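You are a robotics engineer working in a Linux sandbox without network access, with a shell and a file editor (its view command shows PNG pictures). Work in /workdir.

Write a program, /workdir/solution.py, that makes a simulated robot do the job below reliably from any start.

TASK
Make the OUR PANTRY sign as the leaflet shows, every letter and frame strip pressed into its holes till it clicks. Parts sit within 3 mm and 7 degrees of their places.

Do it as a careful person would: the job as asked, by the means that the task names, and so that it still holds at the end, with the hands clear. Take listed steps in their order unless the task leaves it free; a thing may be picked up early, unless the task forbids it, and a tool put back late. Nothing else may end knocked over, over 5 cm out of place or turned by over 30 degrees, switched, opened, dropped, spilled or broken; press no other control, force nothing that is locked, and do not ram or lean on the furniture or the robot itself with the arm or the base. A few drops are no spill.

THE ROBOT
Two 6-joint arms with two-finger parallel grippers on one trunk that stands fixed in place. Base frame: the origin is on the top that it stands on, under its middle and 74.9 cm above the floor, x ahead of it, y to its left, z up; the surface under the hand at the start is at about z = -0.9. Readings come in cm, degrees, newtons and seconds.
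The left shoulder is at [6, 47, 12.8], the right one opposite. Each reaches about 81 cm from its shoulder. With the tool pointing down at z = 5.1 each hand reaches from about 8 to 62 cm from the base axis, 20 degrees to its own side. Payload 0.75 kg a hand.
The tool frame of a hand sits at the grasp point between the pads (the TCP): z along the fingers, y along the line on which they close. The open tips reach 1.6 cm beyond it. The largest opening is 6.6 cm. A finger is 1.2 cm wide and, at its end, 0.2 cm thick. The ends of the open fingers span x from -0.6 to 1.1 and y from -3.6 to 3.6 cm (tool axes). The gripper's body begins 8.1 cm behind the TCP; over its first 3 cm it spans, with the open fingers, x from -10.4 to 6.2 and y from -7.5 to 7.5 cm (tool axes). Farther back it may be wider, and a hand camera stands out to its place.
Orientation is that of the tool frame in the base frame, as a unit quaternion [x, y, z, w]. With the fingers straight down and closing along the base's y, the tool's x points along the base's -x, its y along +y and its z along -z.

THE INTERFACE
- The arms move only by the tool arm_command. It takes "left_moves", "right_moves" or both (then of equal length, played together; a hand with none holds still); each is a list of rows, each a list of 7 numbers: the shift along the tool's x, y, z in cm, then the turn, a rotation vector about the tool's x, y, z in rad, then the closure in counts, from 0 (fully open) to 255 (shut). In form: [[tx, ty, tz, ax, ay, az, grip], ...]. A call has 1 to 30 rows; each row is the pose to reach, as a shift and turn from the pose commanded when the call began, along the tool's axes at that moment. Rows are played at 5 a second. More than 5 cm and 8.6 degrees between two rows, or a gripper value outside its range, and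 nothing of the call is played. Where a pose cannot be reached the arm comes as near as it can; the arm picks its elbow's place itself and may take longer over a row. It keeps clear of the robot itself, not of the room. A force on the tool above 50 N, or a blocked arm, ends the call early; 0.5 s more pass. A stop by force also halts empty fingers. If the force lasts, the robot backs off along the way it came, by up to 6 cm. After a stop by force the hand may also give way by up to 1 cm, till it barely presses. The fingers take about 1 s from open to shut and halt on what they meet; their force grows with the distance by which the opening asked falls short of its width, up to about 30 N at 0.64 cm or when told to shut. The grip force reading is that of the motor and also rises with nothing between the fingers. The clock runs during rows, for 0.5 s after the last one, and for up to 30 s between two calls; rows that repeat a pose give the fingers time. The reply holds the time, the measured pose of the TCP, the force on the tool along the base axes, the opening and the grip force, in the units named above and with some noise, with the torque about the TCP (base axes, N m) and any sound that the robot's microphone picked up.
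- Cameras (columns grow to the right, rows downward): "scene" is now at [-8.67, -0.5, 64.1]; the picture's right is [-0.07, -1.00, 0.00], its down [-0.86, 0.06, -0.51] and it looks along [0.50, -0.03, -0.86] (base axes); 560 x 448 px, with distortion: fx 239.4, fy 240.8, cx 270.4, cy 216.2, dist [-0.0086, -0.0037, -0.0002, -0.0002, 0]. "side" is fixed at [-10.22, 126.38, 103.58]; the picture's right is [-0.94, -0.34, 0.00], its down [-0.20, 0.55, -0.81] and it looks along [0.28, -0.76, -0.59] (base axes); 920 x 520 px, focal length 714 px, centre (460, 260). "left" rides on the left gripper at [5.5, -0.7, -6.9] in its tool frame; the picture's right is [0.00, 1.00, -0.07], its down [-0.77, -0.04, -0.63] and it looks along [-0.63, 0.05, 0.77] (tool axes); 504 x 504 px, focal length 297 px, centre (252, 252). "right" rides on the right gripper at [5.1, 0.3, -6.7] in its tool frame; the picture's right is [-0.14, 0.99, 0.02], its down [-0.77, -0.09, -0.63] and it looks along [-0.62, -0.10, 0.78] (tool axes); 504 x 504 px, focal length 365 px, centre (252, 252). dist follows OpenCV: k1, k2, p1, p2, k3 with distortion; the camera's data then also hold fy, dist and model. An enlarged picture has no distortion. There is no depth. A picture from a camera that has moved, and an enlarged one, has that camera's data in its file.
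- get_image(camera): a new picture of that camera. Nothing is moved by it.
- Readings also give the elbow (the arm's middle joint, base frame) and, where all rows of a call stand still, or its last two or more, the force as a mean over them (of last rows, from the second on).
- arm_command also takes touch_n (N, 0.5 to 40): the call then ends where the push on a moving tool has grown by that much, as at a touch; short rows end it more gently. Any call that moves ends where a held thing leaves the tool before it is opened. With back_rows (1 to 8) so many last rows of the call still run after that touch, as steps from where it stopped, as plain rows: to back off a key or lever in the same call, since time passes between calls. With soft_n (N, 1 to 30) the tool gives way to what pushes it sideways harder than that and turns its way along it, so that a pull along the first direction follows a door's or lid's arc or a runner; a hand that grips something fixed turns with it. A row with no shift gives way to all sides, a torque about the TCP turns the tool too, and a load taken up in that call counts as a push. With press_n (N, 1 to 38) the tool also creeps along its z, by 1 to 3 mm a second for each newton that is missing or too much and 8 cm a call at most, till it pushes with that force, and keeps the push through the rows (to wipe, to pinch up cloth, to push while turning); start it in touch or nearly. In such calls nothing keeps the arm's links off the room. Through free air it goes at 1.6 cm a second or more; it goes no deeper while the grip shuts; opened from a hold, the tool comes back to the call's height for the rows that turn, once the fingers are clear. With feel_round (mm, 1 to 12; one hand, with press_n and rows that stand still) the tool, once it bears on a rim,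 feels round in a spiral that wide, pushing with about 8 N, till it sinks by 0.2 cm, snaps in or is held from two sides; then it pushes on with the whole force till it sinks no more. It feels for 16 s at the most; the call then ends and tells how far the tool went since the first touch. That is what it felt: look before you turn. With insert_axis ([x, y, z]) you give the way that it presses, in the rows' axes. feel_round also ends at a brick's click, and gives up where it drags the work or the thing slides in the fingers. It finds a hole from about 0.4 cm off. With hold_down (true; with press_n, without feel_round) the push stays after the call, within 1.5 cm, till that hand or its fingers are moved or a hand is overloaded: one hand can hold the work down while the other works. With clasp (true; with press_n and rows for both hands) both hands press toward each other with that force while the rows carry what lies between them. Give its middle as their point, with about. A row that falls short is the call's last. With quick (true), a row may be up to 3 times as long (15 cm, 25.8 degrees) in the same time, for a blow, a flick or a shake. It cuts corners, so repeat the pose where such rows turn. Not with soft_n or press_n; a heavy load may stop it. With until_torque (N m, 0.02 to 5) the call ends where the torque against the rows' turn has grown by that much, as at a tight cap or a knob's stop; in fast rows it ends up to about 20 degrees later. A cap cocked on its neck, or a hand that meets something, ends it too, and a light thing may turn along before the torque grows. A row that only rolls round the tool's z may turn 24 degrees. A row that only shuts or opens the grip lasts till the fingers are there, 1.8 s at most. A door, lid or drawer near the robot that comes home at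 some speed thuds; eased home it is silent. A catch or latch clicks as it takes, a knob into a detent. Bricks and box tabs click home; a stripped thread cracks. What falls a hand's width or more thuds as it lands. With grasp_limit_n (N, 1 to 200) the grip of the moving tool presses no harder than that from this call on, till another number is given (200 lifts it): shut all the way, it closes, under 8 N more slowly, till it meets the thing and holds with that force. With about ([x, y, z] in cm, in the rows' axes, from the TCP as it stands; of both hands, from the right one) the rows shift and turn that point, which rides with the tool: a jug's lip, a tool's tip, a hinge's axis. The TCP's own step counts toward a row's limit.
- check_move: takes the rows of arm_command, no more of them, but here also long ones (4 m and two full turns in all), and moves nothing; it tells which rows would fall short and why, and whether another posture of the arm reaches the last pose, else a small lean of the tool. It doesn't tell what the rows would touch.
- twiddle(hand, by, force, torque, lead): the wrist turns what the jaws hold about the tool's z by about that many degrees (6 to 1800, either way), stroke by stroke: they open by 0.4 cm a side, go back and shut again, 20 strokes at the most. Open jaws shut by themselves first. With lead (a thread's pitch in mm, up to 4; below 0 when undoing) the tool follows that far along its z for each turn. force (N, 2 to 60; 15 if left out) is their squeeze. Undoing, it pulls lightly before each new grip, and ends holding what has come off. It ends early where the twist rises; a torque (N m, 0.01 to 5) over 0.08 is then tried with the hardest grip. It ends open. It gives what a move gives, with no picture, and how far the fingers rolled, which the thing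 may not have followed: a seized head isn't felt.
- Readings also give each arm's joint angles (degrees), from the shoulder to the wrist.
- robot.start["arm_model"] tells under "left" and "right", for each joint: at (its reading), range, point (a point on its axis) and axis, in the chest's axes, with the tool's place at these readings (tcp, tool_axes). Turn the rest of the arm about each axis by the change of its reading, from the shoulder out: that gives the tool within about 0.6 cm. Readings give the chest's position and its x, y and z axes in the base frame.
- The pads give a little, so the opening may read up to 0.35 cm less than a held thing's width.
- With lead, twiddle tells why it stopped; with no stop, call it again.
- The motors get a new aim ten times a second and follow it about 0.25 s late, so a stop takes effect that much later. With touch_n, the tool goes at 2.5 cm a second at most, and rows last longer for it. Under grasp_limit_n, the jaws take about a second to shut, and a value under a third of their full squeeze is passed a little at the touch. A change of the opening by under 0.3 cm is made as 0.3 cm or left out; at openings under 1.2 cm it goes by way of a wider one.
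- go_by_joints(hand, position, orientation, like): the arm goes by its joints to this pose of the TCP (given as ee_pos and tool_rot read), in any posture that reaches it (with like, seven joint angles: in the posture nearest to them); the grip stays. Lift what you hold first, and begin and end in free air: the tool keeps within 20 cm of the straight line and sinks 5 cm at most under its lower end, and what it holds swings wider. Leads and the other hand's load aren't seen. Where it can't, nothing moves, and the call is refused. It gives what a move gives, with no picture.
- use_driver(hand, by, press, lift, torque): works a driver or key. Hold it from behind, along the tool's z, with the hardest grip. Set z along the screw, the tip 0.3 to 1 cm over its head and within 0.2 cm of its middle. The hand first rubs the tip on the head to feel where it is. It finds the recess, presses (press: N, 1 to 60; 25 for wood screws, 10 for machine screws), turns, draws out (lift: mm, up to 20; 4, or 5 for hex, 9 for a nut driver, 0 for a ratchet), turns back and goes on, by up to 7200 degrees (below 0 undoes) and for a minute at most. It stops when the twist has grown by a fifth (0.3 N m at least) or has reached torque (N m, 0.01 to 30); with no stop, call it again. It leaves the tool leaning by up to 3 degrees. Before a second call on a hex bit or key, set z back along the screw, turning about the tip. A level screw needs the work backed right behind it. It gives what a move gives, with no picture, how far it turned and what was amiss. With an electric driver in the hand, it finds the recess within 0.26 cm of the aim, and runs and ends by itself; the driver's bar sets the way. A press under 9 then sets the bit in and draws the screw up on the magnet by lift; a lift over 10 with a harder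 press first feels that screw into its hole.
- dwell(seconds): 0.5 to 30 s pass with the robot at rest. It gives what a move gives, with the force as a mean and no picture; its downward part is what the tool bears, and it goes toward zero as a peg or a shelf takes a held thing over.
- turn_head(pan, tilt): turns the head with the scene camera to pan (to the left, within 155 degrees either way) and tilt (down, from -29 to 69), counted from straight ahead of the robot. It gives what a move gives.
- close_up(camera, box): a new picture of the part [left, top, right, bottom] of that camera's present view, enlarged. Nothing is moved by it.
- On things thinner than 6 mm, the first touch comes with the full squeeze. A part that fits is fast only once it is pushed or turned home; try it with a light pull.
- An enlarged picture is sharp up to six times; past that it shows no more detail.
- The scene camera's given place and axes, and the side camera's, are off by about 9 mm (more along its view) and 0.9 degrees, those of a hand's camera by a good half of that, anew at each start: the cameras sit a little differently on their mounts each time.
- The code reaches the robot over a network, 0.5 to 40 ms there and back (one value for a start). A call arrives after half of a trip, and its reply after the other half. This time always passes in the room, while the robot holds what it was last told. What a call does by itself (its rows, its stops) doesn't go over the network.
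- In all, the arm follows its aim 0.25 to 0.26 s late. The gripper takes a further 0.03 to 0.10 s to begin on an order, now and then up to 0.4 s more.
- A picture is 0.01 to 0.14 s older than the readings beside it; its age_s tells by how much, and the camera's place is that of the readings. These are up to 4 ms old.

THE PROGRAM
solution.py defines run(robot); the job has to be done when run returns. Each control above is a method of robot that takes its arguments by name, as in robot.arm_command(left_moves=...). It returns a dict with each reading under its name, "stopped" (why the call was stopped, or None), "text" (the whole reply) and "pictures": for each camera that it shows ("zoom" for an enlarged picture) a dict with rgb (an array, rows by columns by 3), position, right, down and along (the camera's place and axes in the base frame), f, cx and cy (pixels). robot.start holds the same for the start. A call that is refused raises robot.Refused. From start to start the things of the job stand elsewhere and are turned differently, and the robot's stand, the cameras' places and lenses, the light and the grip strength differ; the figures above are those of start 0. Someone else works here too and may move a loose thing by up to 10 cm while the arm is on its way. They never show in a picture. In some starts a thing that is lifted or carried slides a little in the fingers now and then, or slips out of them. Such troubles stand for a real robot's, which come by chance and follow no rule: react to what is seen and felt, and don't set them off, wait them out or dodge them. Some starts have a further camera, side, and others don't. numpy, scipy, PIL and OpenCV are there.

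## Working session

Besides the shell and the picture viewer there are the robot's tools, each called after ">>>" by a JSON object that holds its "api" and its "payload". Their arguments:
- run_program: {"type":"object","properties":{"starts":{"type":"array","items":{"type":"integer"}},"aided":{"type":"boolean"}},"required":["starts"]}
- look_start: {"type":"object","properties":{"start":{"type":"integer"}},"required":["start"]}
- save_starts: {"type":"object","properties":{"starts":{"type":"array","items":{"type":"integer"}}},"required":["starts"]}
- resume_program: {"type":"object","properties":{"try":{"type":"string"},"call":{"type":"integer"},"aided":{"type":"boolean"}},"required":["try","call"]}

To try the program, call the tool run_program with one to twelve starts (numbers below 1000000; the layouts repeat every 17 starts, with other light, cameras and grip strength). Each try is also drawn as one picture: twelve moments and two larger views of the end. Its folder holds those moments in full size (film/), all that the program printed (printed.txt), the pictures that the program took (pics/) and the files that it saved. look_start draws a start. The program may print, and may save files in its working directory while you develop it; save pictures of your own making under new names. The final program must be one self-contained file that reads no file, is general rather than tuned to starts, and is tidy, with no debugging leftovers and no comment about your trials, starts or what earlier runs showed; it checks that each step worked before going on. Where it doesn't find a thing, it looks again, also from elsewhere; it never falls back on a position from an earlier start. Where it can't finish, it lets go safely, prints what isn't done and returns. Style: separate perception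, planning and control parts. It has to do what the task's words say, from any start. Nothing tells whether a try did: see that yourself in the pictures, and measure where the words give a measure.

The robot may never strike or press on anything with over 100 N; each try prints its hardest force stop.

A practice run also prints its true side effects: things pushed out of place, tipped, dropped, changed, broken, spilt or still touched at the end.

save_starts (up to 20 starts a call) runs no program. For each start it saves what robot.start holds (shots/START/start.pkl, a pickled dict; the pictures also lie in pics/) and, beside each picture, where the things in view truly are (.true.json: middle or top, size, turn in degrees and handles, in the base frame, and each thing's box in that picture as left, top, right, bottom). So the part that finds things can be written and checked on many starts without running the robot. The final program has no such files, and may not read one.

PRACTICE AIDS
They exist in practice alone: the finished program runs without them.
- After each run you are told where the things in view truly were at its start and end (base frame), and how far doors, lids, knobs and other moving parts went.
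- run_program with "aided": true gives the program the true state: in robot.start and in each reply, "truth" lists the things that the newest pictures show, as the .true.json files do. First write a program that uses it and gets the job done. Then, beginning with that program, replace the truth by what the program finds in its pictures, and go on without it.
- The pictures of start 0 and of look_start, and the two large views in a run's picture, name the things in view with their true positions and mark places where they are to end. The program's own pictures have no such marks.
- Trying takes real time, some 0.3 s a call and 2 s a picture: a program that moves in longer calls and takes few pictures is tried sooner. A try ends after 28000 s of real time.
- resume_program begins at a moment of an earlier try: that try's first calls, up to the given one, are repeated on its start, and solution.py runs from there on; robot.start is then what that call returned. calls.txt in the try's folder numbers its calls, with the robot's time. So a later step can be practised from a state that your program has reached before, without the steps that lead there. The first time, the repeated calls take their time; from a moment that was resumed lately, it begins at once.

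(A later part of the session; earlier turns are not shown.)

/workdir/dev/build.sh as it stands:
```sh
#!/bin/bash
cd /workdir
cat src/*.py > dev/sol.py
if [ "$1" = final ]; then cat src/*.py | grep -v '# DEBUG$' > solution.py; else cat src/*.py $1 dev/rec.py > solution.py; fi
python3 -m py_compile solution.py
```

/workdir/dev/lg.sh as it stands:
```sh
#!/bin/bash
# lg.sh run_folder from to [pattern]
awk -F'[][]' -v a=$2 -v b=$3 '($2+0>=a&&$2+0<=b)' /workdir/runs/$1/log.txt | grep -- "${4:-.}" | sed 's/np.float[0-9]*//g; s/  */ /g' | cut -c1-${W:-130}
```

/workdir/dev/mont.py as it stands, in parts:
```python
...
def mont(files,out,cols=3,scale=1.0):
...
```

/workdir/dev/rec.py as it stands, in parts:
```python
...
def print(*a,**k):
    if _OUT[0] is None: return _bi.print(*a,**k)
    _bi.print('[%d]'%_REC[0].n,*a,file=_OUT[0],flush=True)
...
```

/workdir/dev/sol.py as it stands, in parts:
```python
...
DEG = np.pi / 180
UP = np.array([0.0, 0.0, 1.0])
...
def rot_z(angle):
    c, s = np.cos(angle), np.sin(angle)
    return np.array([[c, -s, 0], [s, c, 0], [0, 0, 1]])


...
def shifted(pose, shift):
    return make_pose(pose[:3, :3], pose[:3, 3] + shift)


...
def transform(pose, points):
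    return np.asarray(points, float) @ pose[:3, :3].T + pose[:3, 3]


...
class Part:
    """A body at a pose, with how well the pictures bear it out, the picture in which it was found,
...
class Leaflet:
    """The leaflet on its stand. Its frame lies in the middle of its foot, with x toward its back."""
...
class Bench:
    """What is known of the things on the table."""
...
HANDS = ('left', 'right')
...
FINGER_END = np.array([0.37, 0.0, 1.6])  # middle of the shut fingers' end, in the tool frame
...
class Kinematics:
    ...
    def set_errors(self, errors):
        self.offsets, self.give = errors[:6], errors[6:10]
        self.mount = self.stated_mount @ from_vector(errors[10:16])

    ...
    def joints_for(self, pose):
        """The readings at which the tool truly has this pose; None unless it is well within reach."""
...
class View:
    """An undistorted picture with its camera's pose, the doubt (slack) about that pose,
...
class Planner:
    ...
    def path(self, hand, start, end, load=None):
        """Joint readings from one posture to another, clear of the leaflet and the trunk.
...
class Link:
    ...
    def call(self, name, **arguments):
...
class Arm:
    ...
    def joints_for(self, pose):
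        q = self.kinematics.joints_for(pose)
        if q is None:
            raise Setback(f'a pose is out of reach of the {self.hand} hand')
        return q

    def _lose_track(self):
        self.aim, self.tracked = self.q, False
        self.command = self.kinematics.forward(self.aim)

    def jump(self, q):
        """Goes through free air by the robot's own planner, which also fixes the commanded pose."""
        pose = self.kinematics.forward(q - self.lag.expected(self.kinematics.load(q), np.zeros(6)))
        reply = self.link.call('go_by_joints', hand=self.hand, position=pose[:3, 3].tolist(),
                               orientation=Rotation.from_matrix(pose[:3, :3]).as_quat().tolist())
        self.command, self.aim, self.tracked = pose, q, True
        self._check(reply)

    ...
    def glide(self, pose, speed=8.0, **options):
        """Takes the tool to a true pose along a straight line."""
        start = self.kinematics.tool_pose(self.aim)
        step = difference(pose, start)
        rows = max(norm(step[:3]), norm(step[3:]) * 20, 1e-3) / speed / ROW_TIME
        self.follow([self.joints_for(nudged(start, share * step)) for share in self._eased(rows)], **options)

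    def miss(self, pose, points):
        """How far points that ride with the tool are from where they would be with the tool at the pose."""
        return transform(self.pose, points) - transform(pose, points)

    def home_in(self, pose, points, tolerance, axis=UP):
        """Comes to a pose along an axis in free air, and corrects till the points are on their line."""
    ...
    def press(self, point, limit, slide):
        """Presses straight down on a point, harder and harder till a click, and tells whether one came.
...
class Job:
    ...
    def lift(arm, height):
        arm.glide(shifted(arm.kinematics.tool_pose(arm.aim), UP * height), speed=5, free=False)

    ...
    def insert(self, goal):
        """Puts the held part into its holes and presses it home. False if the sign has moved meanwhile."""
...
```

```bash
cd /workdir; dev/lg.sh 010_start8 280 330 | grep -v home; echo;  dev/lg.sh 010_start8 393 497 | grep -v 'home\|press'; cat > dev/util.py <<'E'
import pickle,glob,cv2,numpy as np,sys,os
np.set_printoptions(precision=3,suppress=True,linewidth=200)
def rundir(n):
    n=str(n)
    if '_' in n:
        a,b=n.split('_'); return '/workdir/runs/%03d_start%s'%(int(a),b.replace('start',''))
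    return glob.glob('/workdir/runs/%03d_*'%int(n))[0]
def load(n,images=False):
    """returns log with rgb restored"""
    d=rundir(n); L=pickle.load(open(d+'/log.pkl','rb'))
    files=sorted(glob.glob(d+'/pics/*.png'),key=lambda f:int(os.path.basename(f).split('_')[0]))
    first=[f for f in files if os.path.basename(f).startswith('000_')]; files=[f for f in files if f not in first]
    need=sum(len(r['pictures']) for _,_,r in L[1:]); files=files[len(files)-need:] if len(files)>=need else files+['']*(need-len(files))
    k=0
    for i,(name,kw,r) in enumerate(L):
        for c,p in r['pictures'].items():
            if i==0: f=d+'/pics/000_%s.png'%c
            else: f=files[k]; k+=1
            p['file']=f; p['call']=i; p['camera']=kw.get('camera',c)
            if images and os.path.exists(f): p['rgb']=cv2.imread(f)[:,:,::-1].copy()
    return L
def pic(L,i):
    p=list(L[i][2]['pictures'].values())[0]
    if 'rgb' not in p: p['rgb']=cv2.imread(p['file'])[:,:,::-1].copy()
    return p
def piclist(L,a=1,b=10**9):
    return [(i,L[i][1].get('camera')) for i in range(a,min(b,len(L))) if L[i][0] in ('get_image','close_up') and L[i][2]['pictures']]
E
cat > dev/t5.py <<'E'
import sys; sys.path.insert(0,'dev')
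from util import *
from mont import mont
L=load(sys.argv[1],False)
calls=[]
for a in sys.argv[4:]:
    if '-' in a: calls+=[i for i,c in piclist(L,*map(int,a.split('-')))]
    else: calls.append(int(a))
print([(i,L[i][1].get('camera')) for i in calls])
mont([pic(L,int(i))['rgb'][:,:,::-1] for i in calls],'dev/a.jpg',int(sys.argv[2]),float(sys.argv[3]))
E
cat dev/mont.py; ls runs/010_start8/pics | wc -l; python3 -c "
import sys; sys.path.insert(0,'dev')
from util import *
L=load('10_8'); print(piclist(L,280,520)); print(sum(len(r['pictures']) for _,_,r in L[1:])); print(L[300][0],L[300][2].keys())"
```

```text
[280] down 0.7 [0.01 0.02 0.62 0.01 0.02 0.62] [-1. 6.4 1.6]
[281] down 0.45 [ 0.05 -0.05 0.63 0.04 -0.03 0.63] [ 1.3 -2.2 1.1]
[282] down 0.2 [ 0.04 -0.05 0.24 0.04 -0.05 0.24] [ 0.9 -1.3 2.4]
[283] down -0.1 [ 0.04 -0.05 0.09 0.04 -0.05 0.09] [-1.2 4.4 1.8]
[284] press 7.0 [ 0.01 -0.01 -0.06] [ 0.97 -1.59 10.09]
[285] press 14.0 [ 0.03 -0. -0.06] [ 0.72 -1.84 10.93]
[286] !! ['heard: snap'] None
[286] press 21.0 [-0. 0.05 -0.22] [ 0.61 -2.44 14.04]
[289] ===== ('long strip', 0, 9.2, 0) 397.2
[295] pegs [((1.0), (0.0)), ((0.08), (0.05)), ((-1.0), (0.03)), ((-0.08), (0.02))]
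[295] sides long strip 0.88 [ 33.21 -25.75 -0.19] [-0. -0.08 1. ]
[301] pegs [((0.99), (0.0)), ((0.11), (0.08)), ((-0.99), (0.05)), ((-0.11), (0.03))]
[301] sides long strip 0.86 [ 35.86 -33.63 -0.18] [-0. -0.09 1. ]
[301] route insert right 1.5 1.5862240633295306 [ 0.26 0. -0.97]
[303] hover 1.0 [ 0.26 0.03 0.02 0.02 -0.06 0.03]
[309] grasp [-0.01 -0.07 0.07] [-0.01 0.04 0.03] 0.6 -0.11622406332953061 [0.74 0.8 3.1 ]
[313] sign 0.94 [-0. 0. -0. 0. 0. -0.01] 0.8 [ 0.07 0.09 0.03 -0.08 -0.04 0.27]
[313] load 0.97 [-0.14 -0.15 0.13 -6.37 -0.24 0.1 ]
[317] down 0.7 [ 0.05 -0.05 0.92 -0.04 -0.06 0.91] [3. 2.6 0.6]
[318] down 0.45 [ 0.13 -0. 0.75 0.01 -0.01 0.81] [-1.3 -2.5 3.3]
[319] down 0.2 [ 0.14 0.07 0.54 -0.11 0.04 0.53] [-3.1 -5.1 3.8]
[320] down -0.1 [0.2 0.06 0.41 0.01 0.04 0.44] [-0.1 0.3 7.9]
[326] down 0.7 [0.06 0.02 0.88 0.17 0.03 0.91] [1.2 0.6 3.5]
[327] down 0.45 [ 0.15 -0.02 0.52 -0.16 -0.06 0.5 ] [-5.2 -7.6 1.2]
[328] down 0.2 [0.23 0.04 0.47 0.1 0.02 0.42] [-0.6 0.1 2.7]
[329] down -0.1 [0.23 0.11 0.22 0.13 0.1 0.29] [-2.5 -1.1 3.9]
[330] press 7.0 [-0.02 0.02 -0.13] [ 1.57 1.68 10.38]

[393] stock l[ 33.3 -25.8]1.00 l[35.8 1.9]0.93 s[ 37.2 -37.6]1.00 s[ 33.2 -18.9]0.83
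[398] pegs [((1.0), (0.0)), ((0.09), (0.06)), ((-1.0), (0.03)), ((-0.09), (0.02))]
[398] sides long strip 0.89 [ 33.21 -25.75 -0.15] [-0. -0.09 1. ]
[404] pegs [((0.99), (0.0)), ((0.11), (0.19)), ((-0.99), (0.04)), ((-0.11), (0.04))]
[404] sides long strip 0.85 [35.73 1.76 0.18] [0.03 0.98 0.22]
[404] route hand over right 10.8 1.784502071245722 [ 0.26 -0.97 0. ]
[408] hover 0.68 [-0.06 -0.16 0.01 0. -0.02 0.23]
[414] grasp [-0.02 0.03 0.12] [-0.02 0.05 0.11] 0.6 -0.10450207124572208 [0.42 0.48 3.4 ]
[422] offered 0.73 [-0.47 -0.06 0.06 -7.04 -1.33 -2.4 ]
[429] grasp [ 0.06 0.01 -0.03] [ 0.03 -0.05 -0.02] 0.8 0.18377593667046943 [ 1.71 -1.44 -0.28]
[437] sign 0.94 [-0. -0. -0. -0. 0. -0.02] 0.98 [ 0.07 0.02 0.03 -0.02 -0.05 0.19]
[437] load 0.81 [ 0.61 -0.09 -0.13 -5.03 1.65 0.15]
[441] down 0.7 [ 0.03 -0.04 0.58 0.04 -0.04 0.58] [ 1.5 -0.5 1.2]
[442] down 0.45 [0. 0.06 0.39 0.01 0.06 0.45] [ 2.3 -2.4 -0.2]
[443] down 0.2 [-0.05 0.1 -0.09 -0.06 0.09 -0.02] [-3.1 3.4 1.7]
[444] down -0.1 [ 0.19 -0.24 0.27 0.26 -0.24 -0. ] [-0.1 -0.5 1.8]
[497] Setback: the long strip does not click
import sys,cv2,numpy as np
def mont(files,out,cols=3,scale=1.0):
    ims=[cv2.imread(f) if isinstance(f,str) else f for f in files]
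    h=max(i.shape[0] for i in ims); w=max(i.shape[1] for i in ims)
    rows=(len(ims)+cols-1)//cols
    M=np.zeros((rows*h,cols*w,3),np.uint8)
    for k,i in enumerate(ims):
        if i.ndim==2: i=cv2.cvtColor(i,cv2.COLOR_GRAY2BGR)
        M[k//cols*h:k//cols*h+i.shape[0],k%cols*w:k%cols*w+i.shape[1]]=i
    if scale!=1: M=cv2.resize(M,None,fx=scale,fy=scale,interpolation=cv2.INTER_AREA)
    cv2.imwrite(out,M)
if __name__=='__main__':
    mont(sys.argv[4:],sys.argv[1],int(sys.argv[2]),float(sys.argv[3]))
208
[(292, 'right'), (295, 'right'), (298, 'right'), (301, 'right'), (303, 'right'), (312, 'right'), (313, 'scene'), (391, 'scene'), (392, 'scene'), (393, 'scene'), (395, 'right'), (398, 'right'), (401, 'left'), (404, 'left'), (408, 'right'), (421, 'left'), (422, 'right'), (436, 'left'), (437, 'scene'), (502, 'scene'), (503, 'scene'), (504, 'scene'), (506, 'right'), (509, 'right'), (512, 'left'), (515, 'left'), (519, 'left')]
100
arm_command dict_keys(['stopped', 'text', 't', 'left_ee_pos', 'left_tool_rot', 'left_force', 'left_moment', 'left_finger_gap', 'left_finger_force', 'left_joint angles', 'left_elbow', 'right_ee_pos', 'right_tool_rot', 'right_force', 'right_moment', 'right_finger_gap', 'right_finger_force', 'right_joint angles', 'right_elbow', "right joints allow a turn about the tool's z of", 'chest position', 'chest axes', 'head pan, tilt', 'truth', 'pictures'])
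```

```bash
cd /workdir; python3 dev/t5.py 10_8 3 0.9 303 312 313 391 401 404
```

```text
[(303, 'right'), (312, 'right'), (313, 'scene'), (391, 'scene'), (401, 'left'), (404, 'left')]
```

View /workdir/dev/a.jpg

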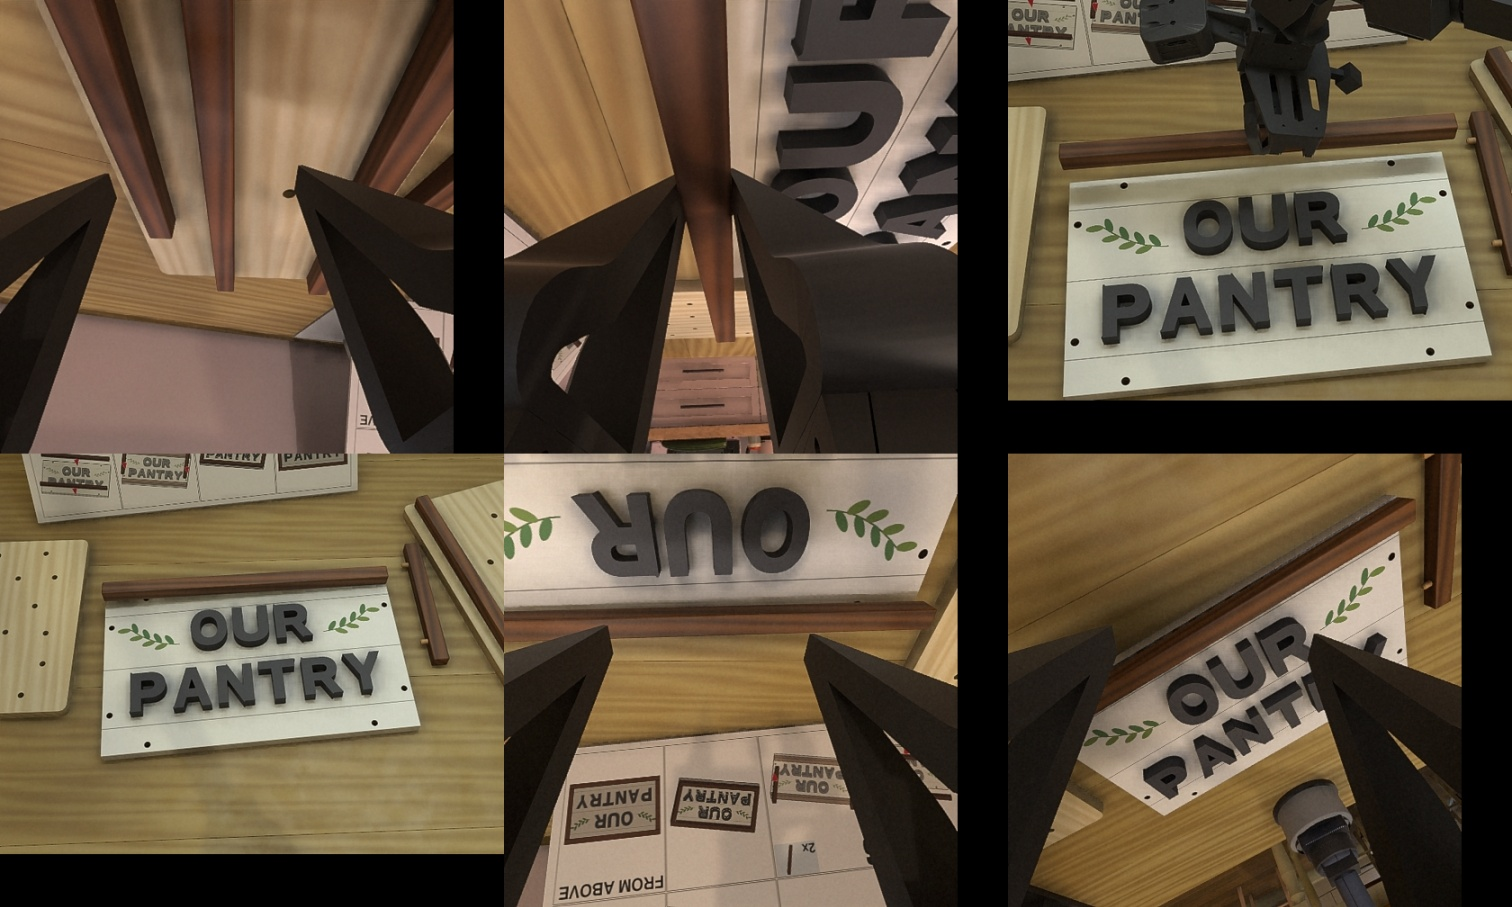

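```bash
cd /workdir; dev/lg.sh 010_start2 385 460 | grep -v 'home' | awk '!/press/ || NR%3==0'; echo;  dev/lg.sh 010_start0 560 652 | grep -v 'home'| awk '!/press/ || NR%3==0'
```

```text
[385] grasp [0.06 0.03 0.02] [ 0.04 0.03 -0.03] 0.6 -0.07900570582344546 [-0.87 -0.19 2.6 ]
[389] sign 0.91 [ 0.11 0.1 -0. 0. 0. -0.21] 0.85 [-0.07 0.02 0.04 0.07 0.02 0.27]
[389] load 0.73 [ 0.06 -0. 0.1 -0.36 -1.4 -0.06]
[392] slide (-0.4, (1.7813814190513761), 3.2) [-0.19 0.15 2.05 0.1 2.86 -0.01] [-0.2 0.5 1.3]
[393] slide (0.1, (1.731381419051376), 3.2) [ 0.08 -0.02 1.6 0.02 3.36 0.04] [ -5.4 -11.1 -0.4]
[394] slide (0.2, (1.5813814190513762), 2) [ 0.27 0.18 1.41 0.21 1.98 -0.02] [ 3.9 9.4 -0.7]
[395] slide (0.2, (1.3313814190513762), 0) [ 0.23 0.2 1.51 0.35 -0.22 -0.05] [ 4.8 13.5 2.2]
[397] down 0.7 [0.2 0.24 1.35 0.21 0.21 1.44] [-1.4 -4.9 4.7]
[405] slide (-0.4, (1.7813814190513761), 3.2) [-0.47 0.03 1.34 -0.01 3.18 0.22] [ 3.9 11.5 -0.4]
[406] slide (0.1, (1.731381419051376), 3.2) [-0.02 0.02 1.77 0.03 3.19 -0.02] [ -6. -10.6 -0.1]
[407] slide (0.2, (1.5813814190513762), 2) [ 0.27 -0.02 1.74 0.22 2.08 0.08] [ 1.2 1.7 -2.2]
[408] slide (0.2, (1.3313814190513762), 0) [ 0.25 0.13 1.68 0.42 -0. -0.01] [ 6. 14.1 -0.4]
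[410] down 0.7 [-0.02 0.12 1.27 -0.02 0.13 1.3 ] [-2.9 -5.6 5. ]
[415] sign 0.9 [-0.01 0.01 0. 0. -0. 0.05] 0.83 [-0.05 -0.03 0.04 0.04 0.02 0.25]
[415] load 0.74 [-0.01 -0. -0.07 -0.82 2.23 -0.03]
[418] slide (-0.4, (1.7813814190513761), 3.2) [-0.47 -0.06 1.31 -0.24 3.46 -0.15] [-2.2 -6.8 -0.3]
[419] slide (0.1, (1.731381419051376), 3.2) [ 0.04 -0.2 1.41 -0.04 3.17 -0.09] [ -4.2 -10.3 -0.2]
[420] slide (0.2, (1.5813814190513762), 2) [0.22 0.11 1.88 0.32 1.88 0.12] [ 5.6 13.6 -0.5]
[421] slide (0.2, (1.3313814190513762), 0) [ 0.21 0.07 1.57 0.37 -0.18 -0.09] [ 4.9 12.8 -0.5]
[423] down 0.7 [0.19 0.2 1.11 0.19 0.19 1.16] [-3.8 -8.7 6.2]
[427] slide (-0.4, (1.7813814190513761), 3.2) [-0.38 0.02 1.56 -0.06 3.21 -0.21] [1.6 2.3 0.8]
[428] slide (0.1, (1.731381419051376), 3.2) [ 0.05 -0.15 1.64 -0.2 3.2 -0.14] [ -4.6 -10.3 -1.1]
[429] slide (0.2, (1.5813814190513762), 2) [0.08 0.11 1.93 0.3 1.89 0.11] [ 5. 13.3 0. ]
[430] slide (0.2, (1.3313814190513762), 0) [ 0.22 -0.08 1.66 0.23 -0.08 0.07] [ 2.8 6.1 -1.5]
[432] down 0.7 [0.12 0.08 0.84 0.13 0.02 0.87] [2.9 5.7 0.4]
[433] down 0.45 [ 0.16 0.02 0.45 0.17 -0.04 0.5 ] [1.5 2.4 1.8]
[434] down 0.2 [ 0.13 -0. 0.24 0.14 -0.07 0.26] [-2.5 -8.5 1. ]
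[435] down -0.1 [ 0.15 0.04 -0.03 0.15 0.04 0.01] [-0.8 -2.1 4.2]
[437] press 14.0 [ 0.01 0. -0.01] [ 1.24 2.41 10.17]
[440] press 28.334015516606073 [ 0.02 -0.02 -0.1 ] [-2.87 -7.72 23.4 ]
[451] press 7.0 [ 0.01 -0. -0.05] [1.39 4.85 6.22]
[454] press 28.0 [-0.01 -0.06 -0.07] [ 0.26 -0.27 20.62]
[457] press 49.0 [ 0. -0.07 -0.08] [ 1.08 1.94 33.42]
[460] Setback: the short strip does not click

[566] grasp [0.06 0.15 0.18] [0.07 0.18 0.17] 0.6 -0.10901861750195363 [-1.64 1.32 9.83]
[570] sign 0.84 [-0.01 -0.01 0. -0. -0. -0.03] 0.73 [-0.16 0.03 0.05 0.01 0.05 0.21]
[570] load 0.96 [ 0.1 0.05 0.14 0.16 -0.24 0.19]
[573] down 0.7 [ 0.06 0.03 0.58 0.06 -0.09 0.64] [0.5 1.3 1.4]
[574] down 0.45 [ 0.06 -0.02 0.54 0.06 -0.02 0.61] [ 1.5 2.7 -0.1]
[575] down 0.2 [ 0.14 -0.03 0.03 0.14 0.03 0.12] [-0.8 -5.7 0.6]
[576] down -0.1 [ 0.14 -0.03 0.03 0.14 0.03 0.12] [ 1.8 -0.9 0.8]
[578] press 14.0 [ 0. 0. -0.17] [-0.26 -1.24 9.48]
[581] press 34.01814037638461 [ 0. -0.01 -0.19] [ 1.57 3.24 18.63]
[585] !! ['heard: snap'] None
[586] ===== ('short strip', -16, 0, 90) 798.5
[591] pegs [((1.0), (0.0)), ((0.06), (0.06)), ((-1.0), (0.08)), ((-0.06), (0.02))]
[591] sides short strip 0.85 [ 35.7 -41.2 -0.46] [-0. -0.06 1. ]
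[595] pegs [((1.0), (0.0)), ((-0.05), (0.02)), ((-1.0), (0.09)), ((0.05), (0.05))]
[595] sides short strip 0.86 [ 35.72 -33.12 -0.44] [0. 0.05 1. ]
[595] route insert right 2.7 1.5290186175019536 [ 0.26 0. -0.97]
[597] hover 1.0 [ 0.04 0.09 0. 0.02 -0.01 0.24]
[603] grasp [0.03 0.02 0.01] [ 0.01 -0.03 -0.01] 0.6 -0.10901861750195363 [2.88 0.9 6.28]
[607] sign 0.77 [-0.06 -0.08 0. 0. 0. 0.08] 0.75 [ 0.04 0.02 -0. 0. 0. 0.09]
[607] load 0.84 [ 0.18 -0.01 0.28 1.08 -0.31 -0.37]
[610] slide (-0.4, (1.7701459446896979), 3.2) [-0.44 0.12 1.54 0.12 3.31 0.32] [1.8 0.1 1.4]
[611] slide (0.1, (1.7201459446896978), 3.2) [ 0.08 -0.02 1.6 0.06 3.15 0.17] [-9. -7.2 -1.4]
[612] slide (0.2, (1.570145944689698), 2) [0.1 0.04 1.2 0.28 2.23 0.19] [10.2 8.5 -1. ]
[613] slide (0.2, (1.3201459446896977), 0) [0.08 0.03 0.92 0.46 0.35 0.17] [11.4 8. -1.4]
[615] down 0.7 [-0.13 0. 0.54 -0.12 0. 0.53] [5.6 4. 0.2]
[616] down 0.45 [-0.03 0.1 0.53 -0.05 0.1 0.56] [-11. -7.7 2. ]
[617] down 0.2 [-0.08 0.16 0.46 -0.11 0.16 0.51] [3.7 2.4 8.8]
[618] down -0.1 [-0.08 0.17 0.43 -0.09 0.17 0.5 ] [-0.8 0.7 12.6]
[622] slide (-0.4, (1.7701459446896979), 3.2) [-0.52 0.3 1.13 0.52 3.6 0.37] [-10. -6. -0.8]
[623] slide (0.1, (1.7201459446896978), 3.2) [ 0.09 -0.08 1.68 0.04 3.23 -0.33] [-9.7 -6.5 -0.5]
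[624] slide (0.2, (1.570145944689698), 2) [0.07 0.11 1.14 0.15 2.41 0.33] [ 9.2 6.3 -0.7]
[625] slide (0.2, (1.3201459446896977), 0) [0.14 0.08 0.81 0.37 0.36 0.2 ] [11.6 7.6 -1.5]
[627] down 0.7 [-0.08 0.04 0.49 -0.13 0.04 0.44] [10.4 7.4 0.4]
[628] down 0.45 [-0.1 0.04 0.42 -0.13 0.04 0.41] [8.5 7.1 0.4]
[629] down 0.2 [-0.11 0.03 0.02 -0.1 0.03 0.03] [-3.2 -1. 0.4]
[630] down -0.1 [-0.1 0.09 -0.02 -0.1 0.09 -0.03] [-8.7 -4.5 2.2]
[631] press 7.0 [ 0.02 0.06 -0.1 ] [-1.73 -1.19 7.98]
[634] press 26.086175057022643 [-0.03 0. -0.12] [-0.24 0.54 22.02]
[644] press 7.0 [-0. -0.02 -0.03] [ 5.44 3.3 10.57]
[647] press 28.0 [-0. -0. -0.03] [-6.62 -4.35 22.86]
[650] press 44.55985489411924 [-0.05 -0.03 -0.05] [11.84 8.97 39.87]
[652] Setback: the short strip does not click
```

```bash
cd /workdir; for r in 009_start3 010_start0 010_start2 010_start6 010_start7 010_start8 010_start16; do echo -n "$r: "; grep -A1 'heard: snap' runs/$r/log.txt | grep 'press\|down' | sed 's/.*\(press\|down\) \([-0-9]*\)[.0-9]* .*\[ *[-0-9.]* *[-0-9.]* *\([-0-9.]*\) *\]$/\1\2:\3/' | sed 's/press/p/' | tr '\n' ' '; echo; done
```

```text
009_start3: p7:10.05 p7:12.6 p7:12.79 p7:14.45 p7:11.83 p7:10.8 p7:15.42 p7:13.16 p7:13.42 p14:12.21 p7:12.9 p7:8.93 p7:12. 
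010_start0: p35:25.07 p28:21.72 p29:26.79 p35:25.37 p28:26.08 p20:19.02 p29:22.97 p30:26.66 p25:23.38 
010_start2: p14:13.79 p14:13.76 p14:10.48 p7:11.84 p7:13.75 p7:13.6 p14:9.89 p14:15.23 p14:9.7 p27:23.53 p35:29.85 
010_start6: p14:15.79 p21:16.89 p21:17.57 p7:14.02 p14:17.33 p28:16.61 
010_start7: p14:13.9 p31:30.32 
010_start8: p25:22.6 p7:13.73 p14:15.92 p28:27.81 p33:20.17 p14:14.84 p30:21.89 p26:22.35 p21:14.04 p28:21.72 p21:22.55 p30:23.04 p7:11.52 
010_start16: p20:18.16 p27:18.2 p21:17.44 p14:11.78 p7:12.15 p14:14.96 
```

```bash
cd /workdir; dev/lg.sh 010_start2 436 460 ; dev/lg.sh 010_start0 631 653; python3 -c "
import sys; sys.path.insert(0,'dev')
from util import *
L=load('10_2'); print(piclist(L,410,500))
for t in L[465][2]['truth']:
    if 'strip' in t['name'] or 'sign' in t['name']: print(t)
L=load('10_0'); print(piclist(L,600,680))
"
```

```text
[436] press 7.0 [-0. -0. -0.01] [0.46 1.64 5.37]
[437] press 14.0 [ 0.01 0. -0.01] [ 1.24 2.41 10.17]
[438] press 21.0 [ 0.02 -0.02 -0.08] [ 0.85 3.02 21.1 ]
[439] press 25.334015516606073 [ 0.02 -0.02 -0.09] [-0.88 -1.77 24.72]
[440] press 28.334015516606073 [ 0.02 -0.02 -0.1 ] [-2.87 -7.72 23.4 ]
[441] press 31.334015516606073 [ 0.02 -0.02 -0.1 ] [-0.29 0.29 26.02]
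[442] press 34.33401551660607 [ 0.03 -0.02 -0.12] [ 1.82 5.37 33.43]
[448] home 0.25 [-0.01 0.15 0.28]
[449] home 0.15 [-0.01 0.15 0.31]
[451] press 7.0 [ 0.01 -0. -0.05] [1.39 4.85 6.22]
[452] press 14.0 [-0.02 -0.08 -0.06] [ 3.9 11.9 10.54]
[453] press 21.0 [-0.01 -0.06 -0.07] [-0.43 -2.95 16.35]
[454] press 28.0 [-0.01 -0.06 -0.07] [ 0.26 -0.27 20.62]
[455] press 35.0 [-0. -0.06 -0.07] [ 0.79 1.55 24.67]
[456] press 42.0 [ 0. -0.06 -0.08] [-0.84 -2.86 29.22]
[457] press 49.0 [ 0. -0.07 -0.08] [ 1.08 1.94 33.42]
[458] press 54.253161492389076 [ 0.02 -0.07 -0.09] [ 2.2 6.73 44.51]
[460] Setback: the short strip does not click
[631] press 7.0 [ 0.02 0.06 -0.1 ] [-1.73 -1.19 7.98]
[632] press 14.0 [-0.02 0.02 -0.1 ] [-1.11 -0.55 6.86]
[633] press 21.0 [-0.03 0. -0.12] [ 1.56 2.14 19.65]
[634] press 26.086175057022643 [-0.03 0. -0.12] [-0.24 0.54 22.02]
[635] press 30.07221119290905 [-0.04 -0. -0.12] [ 2.31 2.17 24.27]
[636] press 33.07221119290905 [-0.06 -0.02 -0.14] [ 6.58 4.85 32.3 ]
[642] home 0.25 [0.07 0.09 0.54]
[644] press 7.0 [-0. -0.02 -0.03] [ 5.44 3.3 10.57]
[645] press 14.0 [-0.01 -0.01 -0.02] [ 1.07 0.6 14.87]
[646] press 21.0 [-0.01 -0. -0.03] [-1.84 -1.03 19.26]
[647] press 28.0 [-0. -0. -0.03] [-6.62 -4.35 22.86]
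[648] press 35.0 [-0.04 -0.02 -0.04] [ 6.53 4.68 37.11]
[649] press 38.01516789644954 [-0.03 -0.01 -0.03] [-4.98 -2.3 30.42]
[650] press 44.55985489411924 [-0.05 -0.03 -0.05] [11.84 8.97 39.87]
[652] Setback: the short strip does not click
[(414, 'right'), (415, 'scene'), (465, 'scene'), (466, 'scene'), (467, 'scene'), (469, 'right'), (472, 'right'), (474, 'right'), (477, 'right'), (481, 'left'), (484, 'scene'), (485, 'scene'), (486, 'scene'), (488, 'right'), (491, 'right'), (493, 'right'), (496, 'right'), (499, 'right')]
{'name': 'sign board', 'centre': [35.1, -7.0, 0.5], 'size': [32.3, 19.2, 1.2], 'yaw': -81.0, 'tilt': 0, 'foot_top_z': [-0.1, 1.1]}
{'name': 'long frame strip', 'centre': [26.4, -8.5, 1.6], 'size': [32.3, 1.5, 2.5], 'yaw': -81.0, 'tilt': 0, 'foot_top_z': [0.4, 2.9]}
{'name': 'long frame strip', 'centre': [43.8, -5.6, 1.6], 'size': [32.3, 1.5, 2.5], 'yaw': 99.0, 'tilt': 0, 'foot_top_z': [0.4, 2.9]}
{'name': 'short frame strip', 'centre': [38.7, -33.6, 1.7], 'size': [1.5, 16.0, 2.5], 'yaw': 96.0, 'tilt': 0, 'foot_top_z': [0.5, 3.0]}
{'name': 'short frame strip', 'centre': [32.5, 8.1, 1.8], 'size': [1.5, 16.0, 2.5], 'yaw': 100.0, 'tilt': 0, 'foot_top_z': [0.5, 3.0]}
{'name': 'striped tea towel', 'centre': [23.3, -85.2, 2.3], 'corners': [[12.3, -79.4, 1.8], [18.4, -99.0, 0.6], [35.0, -90.8, 1.5], [26.7, -74.4, 0.9]], 'top_z': 6.4, 'own_corners': [[35.0, -90.8, 1.5], [22.7, -79.6, 0.6], [26.5, -78.8, 1.6], [16.3, -97.1, 0.6]], 'lies_open': 0.29}
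[(606, 'right'), (607, 'scene'), (657, 'scene'), (658, 'scene'), (661, 'scene'), (662, 'scene'), (663, 'scene'), (665, 'right'), (667, 'right'), (669, 'right'), (678, 'right'), (679, 'scene')]
```

```bash
cd /workdir; python3 - <<'E'
import sys; sys.path.insert(0,'dev')
from util import *
from mont import mont
A=load('10_2');B=load('10_0')
mont([pic(L,i)['rgb'][:,:,::-1] for L,i in ((A,414),(A,415),(A,465),(B,606),(B,607),(B,657))],'dev/a.jpg',3,1.0)
E
```

```text
(no output)
```

View /workdir/dev/a.jpg

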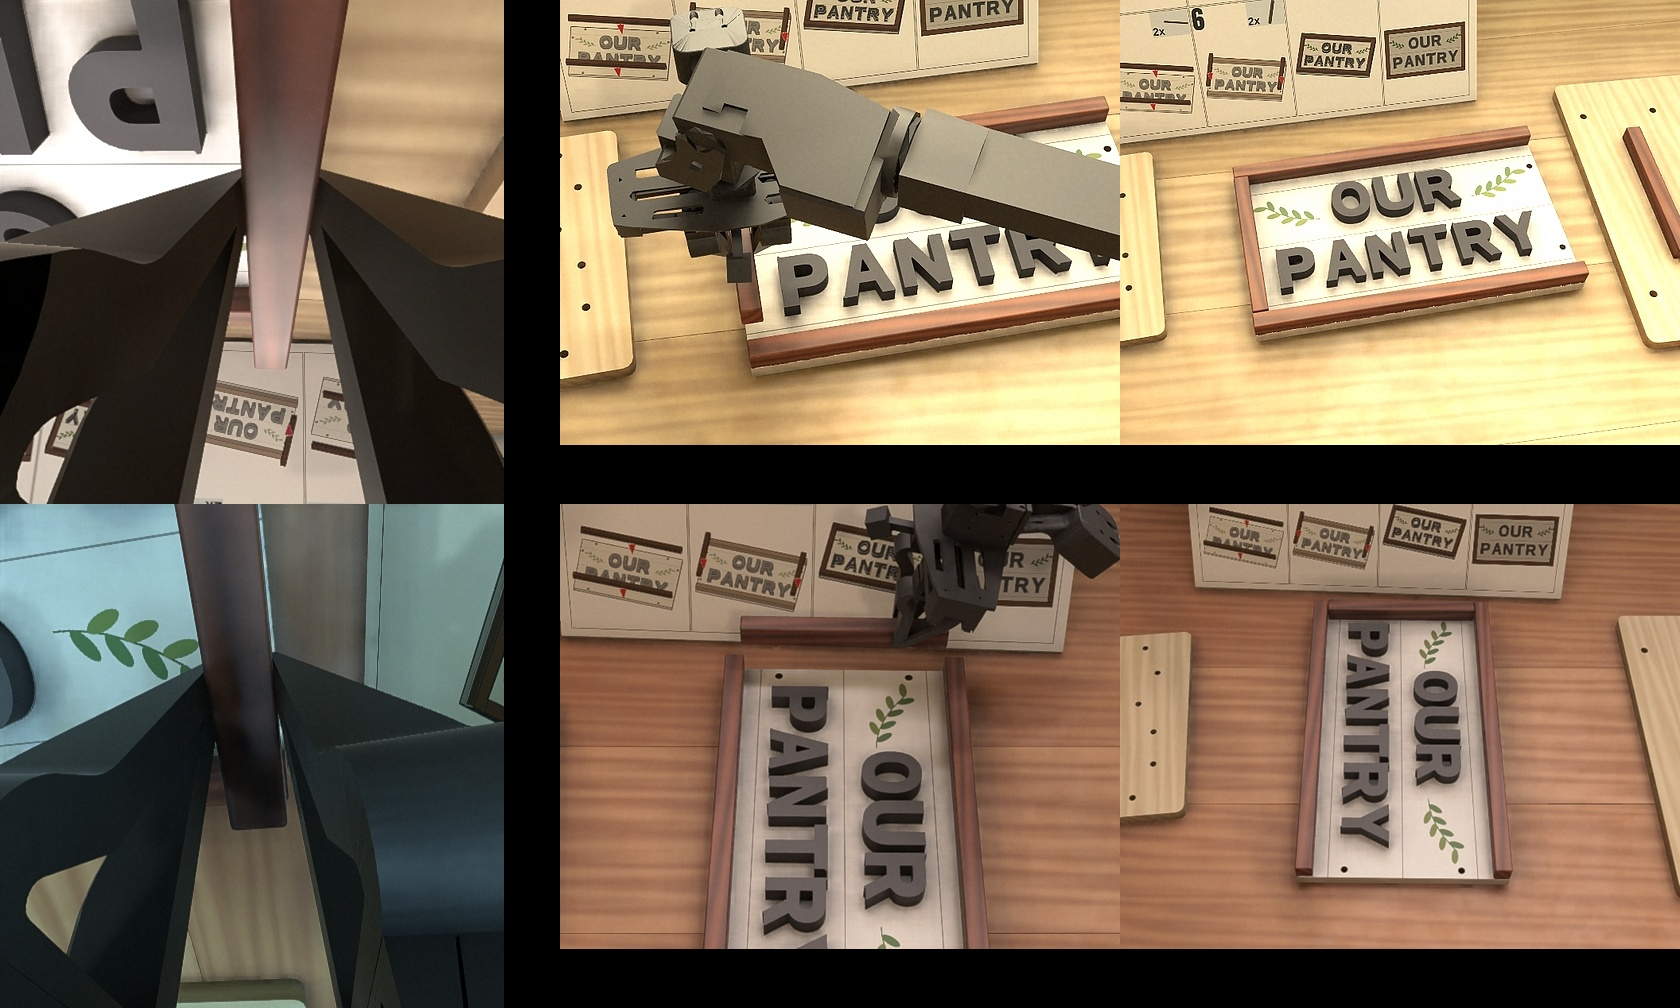

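```bash
cd /workdir; cat > solution.py <<'E'
import numpy as np
from scipy.spatial.transform import Rotation
def run(robot):
    h='right'; r=robot.start; z0=r[h+'_ee_pos'][2]
    R=Rotation.from_quat(r[h+'_tool_rot']).as_matrix(); ax=(R.T@[0,0,-1.]).tolist()
    g=float(np.clip(255*(1-r[h+'_finger_gap']/6.6),0,255))
    print(r[h+'_finger_gap'],r[h+'_force'],ax)
    for f in (14,20,26,32,38):
        r=robot.arm_command(**{h+'_moves':[[0,0,0,0,0,0,g]]*10},press_n=f,insert_axis=ax,hold_down=True)
        print(f,np.round(np.array(r[h+'_ee_pos'])-robot.start[h+'_ee_pos'],2),r[h+'_force'],r['stopped'],[l[:150] for l in r['text'].split('\n') if not l.startswith(('t:','left','right_','chest','head ','right joints'))])
        if 'heard' in r['text'] or r['stopped']: break
E
dev/lg.sh 010_start0 577 586; grep -n '' runs/010_start2/calls.txt | sed -n 448,452p | cut -c1-150
```

```text
[577] press 7.0 [-0. 0.02 -0.17] [-2.38 -5.48 8.54]
[578] press 14.0 [ 0. 0. -0.17] [-0.26 -1.24 9.48]
[579] press 21.0 [ 0. 0. -0.18] [ 2.01 5.69 15.51]
[580] press 27.678697517816097 [-0. 0.01 -0.19] [ 0.05 -0.19 17.32]
[581] press 34.01814037638461 [ 0. -0.01 -0.19] [ 1.57 3.24 18.63]
[582] press 39.53078826950041 [-0.02 -0.02 -0.2 ] [ 2.17 3.96 23. ]
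[583] press 42.811247962816026 [-0.01 0.01 -0.3 ] [ 4.51 9.63 24.37]
[585] !! ['heard: snap'] None
[586] ===== ('short strip', -16, 0, 90) 798.5
448:448 645.1 s arm_command
449:449 646.1 s arm_command
450:450 647.6 s arm_command
451:451 648.8 s arm_command
452:452 649.9 s arm_command
```

>>> {"api": "resume_program", "payload": {"try": "010_start2", "call": 450}}

```text
start 2: the program ran to its end; ended at 660 s after 5 calls; force stops 0; side effects: sign strip3 is still touched; picture: runs/011_start2/film.png
truly, at the start (base frame, cm): sign board middle [35.2, -7.0, 0.5], turned -82.0 degrees; o-shaped letter middle [33.1, 26.2, 1.5], turned 100.0 degrees; u-shaped letter middle [24.8, 30.2, 1.5], turned -80.0 degrees; r-shaped letter middle [40.5, 27.5, 1.5], turned -80.0 degrees; p-shaped letter middle [32.1, 31.5, 1.5], turned -80.0 degrees; a-shaped letter middle [26.7, 19.6, 1.5], turned -80.0 degrees; n-shaped letter middle [39.5, 32.9, 1.5], turned 100.0 degrees; t-shaped letter middle [34.1, 20.9, 1.5], turned -80.0 degrees; r-shaped letter middle [25.7, 24.8, 1.5], turned -80.0 degrees; y-shaped letter middle [41.5, 22.3, 1.5], turned -80.0 degrees; long frame strip middle [38.4, -29.5, 1.7], turned -174.0 degrees; long frame strip middle [39.2, -37.6, 1.7], turned -174.0 degrees; short frame strip middle [38.8, -33.6, 1.7], turned 96.0 degrees; short frame strip middle [39.6, -41.6, 1.7], turned 96.0 degrees; letter board middle [33.1, 26.2, 0.6], turned -80.0 degrees; pantry sign leaflet middle [59.8, 5.3, 13.2], turned -82.0 degrees
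truly, at the end (base frame, cm): sign board middle [35.5, -5.6, 0.5], turned -82.0 degrees; o-shaped letter middle [38.3, -0.6, 1.4], turned 98.0 degrees; u-shaped letter middle [39.0, -5.1, 1.4], turned -82.0 degrees; r-shaped letter middle [33.0, -12.8, 1.4], turned -81.0 degrees; p-shaped letter middle [30.5, 5.1, 1.4], turned -82.0 degrees; a-shaped letter middle [31.1, 0.6, 1.4], turned -82.0 degrees; n-shaped letter middle [31.7, -3.9, 1.4], turned 98.0 degrees; t-shaped letter middle [32.4, -8.4, 1.4], turned -82.0 degrees; r-shaped letter middle [39.6, -9.7, 1.4], turned -81.0 degrees; y-shaped letter middle [33.6, -17.3, 1.4], turned -81.0 degrees; long frame strip middle [26.8, -6.9, 1.6], turned -82.0 degrees; long frame strip middle [44.3, -4.4, 1.6], turned 98.0 degrees; short frame strip middle [38.7, -33.6, 1.7], turned 96.0 degrees; short frame strip middle [33.4, 9.6, 1.7], turned 98.0 degrees; letter board middle [32.8, 26.5, 0.6], turned -80.0 degrees; pantry sign leaflet middle [59.8, 5.3, 13.2], turned -82.0 degrees
0.0 [0.9, 0.7, 2.8] [0.2395682914033028, -0.014600144902191024, 0.9707697304319586]
14 [ 0.15  0.24 -0.06] [0.0, 1.7, 15.0] None []
20 [ 0.29  0.44 -0.06] [-1.6, -0.7, 20.6] None []
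26 [ 0.42  0.72 -0.06] [-2.4, -4.5, 24.5] None []
32 [ 0.64  1.07 -0.07] [-1.1, -1.4, 34.5] None []
38 [ 0.8   1.44 -0.07] [-2.3, -1.5, 43.4] None []
```

```bash
cd /workdir; cat > dev/mkcal.py <<'E'
import sys,pickle,numpy as np
sys.path.insert(0,'dev'); from util import rundir
c=pickle.load(open(rundir(sys.argv[1])+'/cal.pkl','rb'))
print('CAL=',repr((c[0].tolist(),float(c[1]),c[2].tolist(),{h:v.tolist() for h,v in c[3].items()},c[4].tolist())))
print('''
def resumed(robot):
    job=Job(robot)
    for h,k in job.kinematics.items(): k.set_errors(np.array(CAL[3][h]))
    job.bench=Bench(np.array(CAL[0]),CAL[1]); job.bench.leaflet=Part(Leaflet(),np.array(CAL[4])); job.planner=Planner(job.bench,job.kinematics)
    p=robot.get_image(camera='scene')['pictures']['scene']; job.eyes.overview=View(p,np.array(CAL[2]))
    return job
''')
E
cat > dev/e5.py <<'E'
def run(robot):
    print(list(robot.start.keys()), list(robot.start['pictures']))
    if 'arm_model' not in robot.start: return
    for h in HANDS:
        if h not in robot.start['pictures']: robot.start['pictures'][h]=robot.get_image(camera=h)['pictures'][h]
    job=resumed(robot); arm=job.arms['right']; arm.opening=0
    T=arm.pose; up=(T[:3,:3].T@UP*2.5).tolist()
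    job.link.call('arm_command',right_moves=[[*up,0,0,0,255]]*3)
    arm._lose_track(); arm.jump(arm.aim)
    along=rot_z(9.5*DEG)[:,0]
    for s in (-5.3,5.3,0,-7.3,7.3):
        tool=shifted(T,along*s)
        if arm.kinematics.joints_for(shifted(tool,UP*1.5)) is None: print('far',s); continue
        arm.glide(shifted(tool,UP*1.2),speed=4); arm.home_in(shifted(tool,UP*.5),[FINGER_END],.15); arm.glide(shifted(tool,UP*-.1),speed=2,free=False)
        print('site',s,arm.miss(tool,FINGER_END))
        if arm.press(transform(tool,FINGER_END),44,.8): break
        job.lift(arm,1.3)
        r=robot.get_image(camera='right'); print([t for t in r['truth'] if 'short' in t['name']])
E
python3 dev/mkcal.py 10_2 > dev/cal_tmp.py; cat dev/cal_tmp.py dev/e5.py > dev/exp.py; dev/build.sh dev/exp.py
```

```text
(no output)
```

>>> {"api": "resume_program", "payload": {"try": "010_start2", "call": 450, "aided": true}}

```text
start 2: the program ran to its end; ended at 661 s after 14 calls; force stops 1, the hardest at 51 N; side effects: sign strip3 is still touched; picture: runs/012_start2/film.png
truly, at the start (base frame, cm): sign board middle [35.2, -7.0, 0.5], turned -82.0 degrees; o-shaped letter middle [33.1, 26.2, 1.5], turned 100.0 degrees; u-shaped letter middle [24.8, 30.2, 1.5], turned -80.0 degrees; r-shaped letter middle [40.5, 27.5, 1.5], turned -80.0 degrees; p-shaped letter middle [32.1, 31.5, 1.5], turned -80.0 degrees; a-shaped letter middle [26.7, 19.6, 1.5], turned -80.0 degrees; n-shaped letter middle [39.5, 32.9, 1.5], turned 100.0 degrees; t-shaped letter middle [34.1, 20.9, 1.5], turned -80.0 degrees; r-shaped letter middle [25.7, 24.8, 1.5], turned -80.0 degrees; y-shaped letter middle [41.5, 22.3, 1.5], turned -80.0 degrees; long frame strip middle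 [38.4, -29.5, 1.7], turned -174.0 degrees; long frame strip middle [39.2, -37.6, 1.7], turned -174.0 degrees; short frame strip middle [38.8, -33.6, 1.7], turned 96.0 degrees; short frame strip middle [39.6, -41.6, 1.7], turned 96.0 degrees; letter board middle [33.1, 26.2, 0.6], turned -80.0 degrees; pantry sign leaflet middle [59.8, 5.3, 13.2], turned -82.0 degrees
truly, at the end (base frame, cm): sign board middle [33.6, -5.4, 0.5], turned -79.0 degrees; u-shaped letter middle [37.1, -4.7, 1.4], turned -79.0 degrees; r-shaped letter middle [31.5, -12.8, 1.4], turned -78.0 degrees; p-shaped letter middle [27.9, 4.9, 1.4], turned -79.0 degrees; a-shaped letter middle [28.8, 0.5, 1.4], turned -78.0 degrees; n-shaped letter middle [29.7, -3.9, 1.4], turned 101.0 degrees; t-shaped letter middle [30.7, -8.3, 1.4], turned -78.0 degrees; r-shaped letter middle [38.0, -9.3, 1.4], turned -78.0 degrees; y-shaped letter middle [32.4, -17.2, 1.4], turned -78.0 degrees; long frame strip middle [25.0, -7.2, 1.6], turned -79.0 degrees; long frame strip middle [42.3, -3.7, 1.6], turned 101.0 degrees; short frame strip middle [38.7, -33.6, 1.7], turned 96.0 degrees; short frame strip middle [30.6, 9.6, 1.8], turned 102.0 degrees; letter board middle [32.8, 26.5, 0.6], turned -80.0 degrees; pantry sign leaflet middle [59.8, 5.3, 13.2], turned -82.0 degrees
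^^^^^^^^^^^^^^^^^^^^^^^^^^^^^^^^^^^^^
  File "solution.py", line 1527, in follow
    self._play(commands + commands[-1:] * rest)
    ~~~~~~~~~~^^^^^^^^^^^^^^^^^^^^^^^^^^^^^^^^^
  File "solution.py", line 1516, in _play
    self._check(reply)
    ~~~~~~~~~~~^^^^^^^
  File "solution.py", line 1500, in _check
    raise Setback(f'the {self.hand} arm stopped: {reply["stopped"] or "out of reach"}')
<run_path>.Setback: the right arm stopped: stopped in row 4 (right hand): the force on the tool passed its limit at 51 N (the readings are from after the stop); the commanded pose is now the measured one
```

```bash
cd /workdir; W=400 dev/lg.sh 012_start2 0 200 | grep -v 'home\|press [123]'
```

```text
[0] ['stopped', 'text', 't', 'left_ee_pos', 'left_tool_rot', 'left_force', 'left_moment', 'left_finger_gap', 'left_finger_force', 'left_joint angles', 'left_elbow', 'right_ee_pos', 'right_tool_rot', 'right_force', 'right_moment', 'right_finger_gap', 'right_finger_force', 'right_joint angles', 'right_elbow', "right joints allow a turn about the tool's z of", 'chest position', 'chest axes', 'head pa
[14] !! ['stops so far: 1, the hardest at 51 N', 'stopped in row 4 (right hand): the force on the tool passed its limit at 51 N (the readings are from after the stop); the commanded pose is now the measured one'] stopped in row 4 (right hand): the force on the tool passed its limit at 51 N (the readings are from after the stop); the commanded pose is now the measured one
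[14] Traceback (most recent call last):
 File "solution.py", line 2104, in run
 try: _run(rec)
 ~~~~^^^^^
 File "solution.py", line 2072, in run
 ~~~~~~~~~^^^^^^^^^^^^^^^^^^^^^^^^^^^^^^^^^^^^^^^^^
 File "solution.py", line 1551, in glide
 self.follow([self.joints_for(nudged(start, share * step)) for share in self._eased(rows)], **options)
 ~~~~~~~~~~~^^^^^^^^^^^^^^^^^^^^^^^^^^^^^^^^^^^^^^^^^^^^^^^^^^^^^^^^^^^^^^^^^^^^^^^^^^^^^^^^^^^^^^^^^^
 File "solution.py", line 1527, in follow
 ~~~~~~~~~~^^^^^^^^^^^^^^^^^^^^^^^^^^^^^^^^^
 File "solution.py", line 1516, in _play
 self._check(reply)
 ~~~~~~~~~~~^^^^^^^
 File "solution.py", line 1500, in _check
 raise Setback(f'the {self.hand} arm stopped: {reply["stopped"] or "out of reach"}')
<run_path>.Setback: the right arm stopped: stopped in row 4 (right hand): the force on the tool passed its limit at 51 N (the readings are from after the stop); the commanded pose is now the measured one
```

```bash
cd /workdir; python3 - <<'E'
import sys; sys.path.insert(0,'dev')
from util import *
L=load('12_2')
print(L[0][2]['arm_model']['right']['at'],L[0][2]['right_joint angles'],L[0][2]['arm_model']['right']['tcp'],L[0][2]['right_ee_pos'])
for i,(n,k,r) in enumerate(L): print(i,n,r.get('right_ee_pos'),r.get('right_force'),r.get('right_joint angles'))
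L=load('10_2');print(L[0][2]['arm_model']['right']['tcp'],L[0][2]['right_ee_pos'],L[0][2]['chest position'])
E
```

```text
[52.79, 20.65, 0.0, 65.09, 0.16, 95.15, 52.44] [72.2, 47.9, 0.0, 50.9, -12.6, 74.8, 67.5] [33.63, -10.52, 8.23] [27.83, 7.14, 4.52]
0 start [27.83, 7.14, 4.52] [0.9, 0.7, 2.8] [72.2, 47.9, 0.0, 50.9, -12.6, 74.8, 67.5]
1 get_image None None None
2 get_image None None None
3 get_image None None None
4 arm_command [27.87, 6.98, 5.91] [-2.8, -6.5, -1.6] [72.2, 47.9, 0.0, 48.1, -12.6, 78.4, 66.8]
5 go_by_joints [28.86, 8.29, 4.46] [-2.1, -0.5, 24.2] [71.3, 44.7, 0.0, 58.0, -12.8, 62.8, 68.0]
6 arm_command [26.89, 7.17, 4.43] [6.7, 8.2, 20.8] [73.4, 40.1, 0.0, 66.9, -15.5, 58.2, 74.5]
7 arm_command [26.88, 7.19, 4.42] [2.7, -10.5, 26.0] [73.5, 40.2, 0.0, 66.7, -15.8, 58.4, 74.6]
8 arm_command [26.87, 7.25, 4.41] [3.2, -10.5, 36.3] [73.5, 40.2, 0.0, 66.7, -15.8, 58.1, 74.6]
9 arm_command [26.85, 7.33, 4.43] [0.5, -20.9, 37.0] [73.6, 40.5, 0.0, 66.3, -15.8, 58.4, 74.5]
10 arm_command [26.68, 7.63, 4.41] [1.8, -18.4, 37.2] [73.8, 40.8, 0.0, 65.7, -15.6, 58.5, 74.1]
11 arm_command [26.63, 7.7, 4.43] [2.7, -19.6, 40.5] [73.8, 40.9, 0.0, 65.5, -15.6, 58.6, 74.0]
12 arm_command [26.62, 7.73, 4.43] [1.9, -21.7, 40.6] [73.8, 41.1, 0.0, 65.2, -15.6, 58.9, 73.8]
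13 arm_command [26.62, 7.74, 4.42] [2.0, -21.8, 42.0] [73.9, 41.1, 0.0, 65.1, -15.6, 58.9, 73.7]
14 arm_command [26.1, 8.44, 4.5] [1.2, 4.5, 1.0] [74.4, 41.0, 0.0, 65.3, -15.5, 57.3, 74.4]
[33.63, -10.52, 8.23] [33.62, -10.55, 21.02] [0.01, 0.0, 12.79]
```

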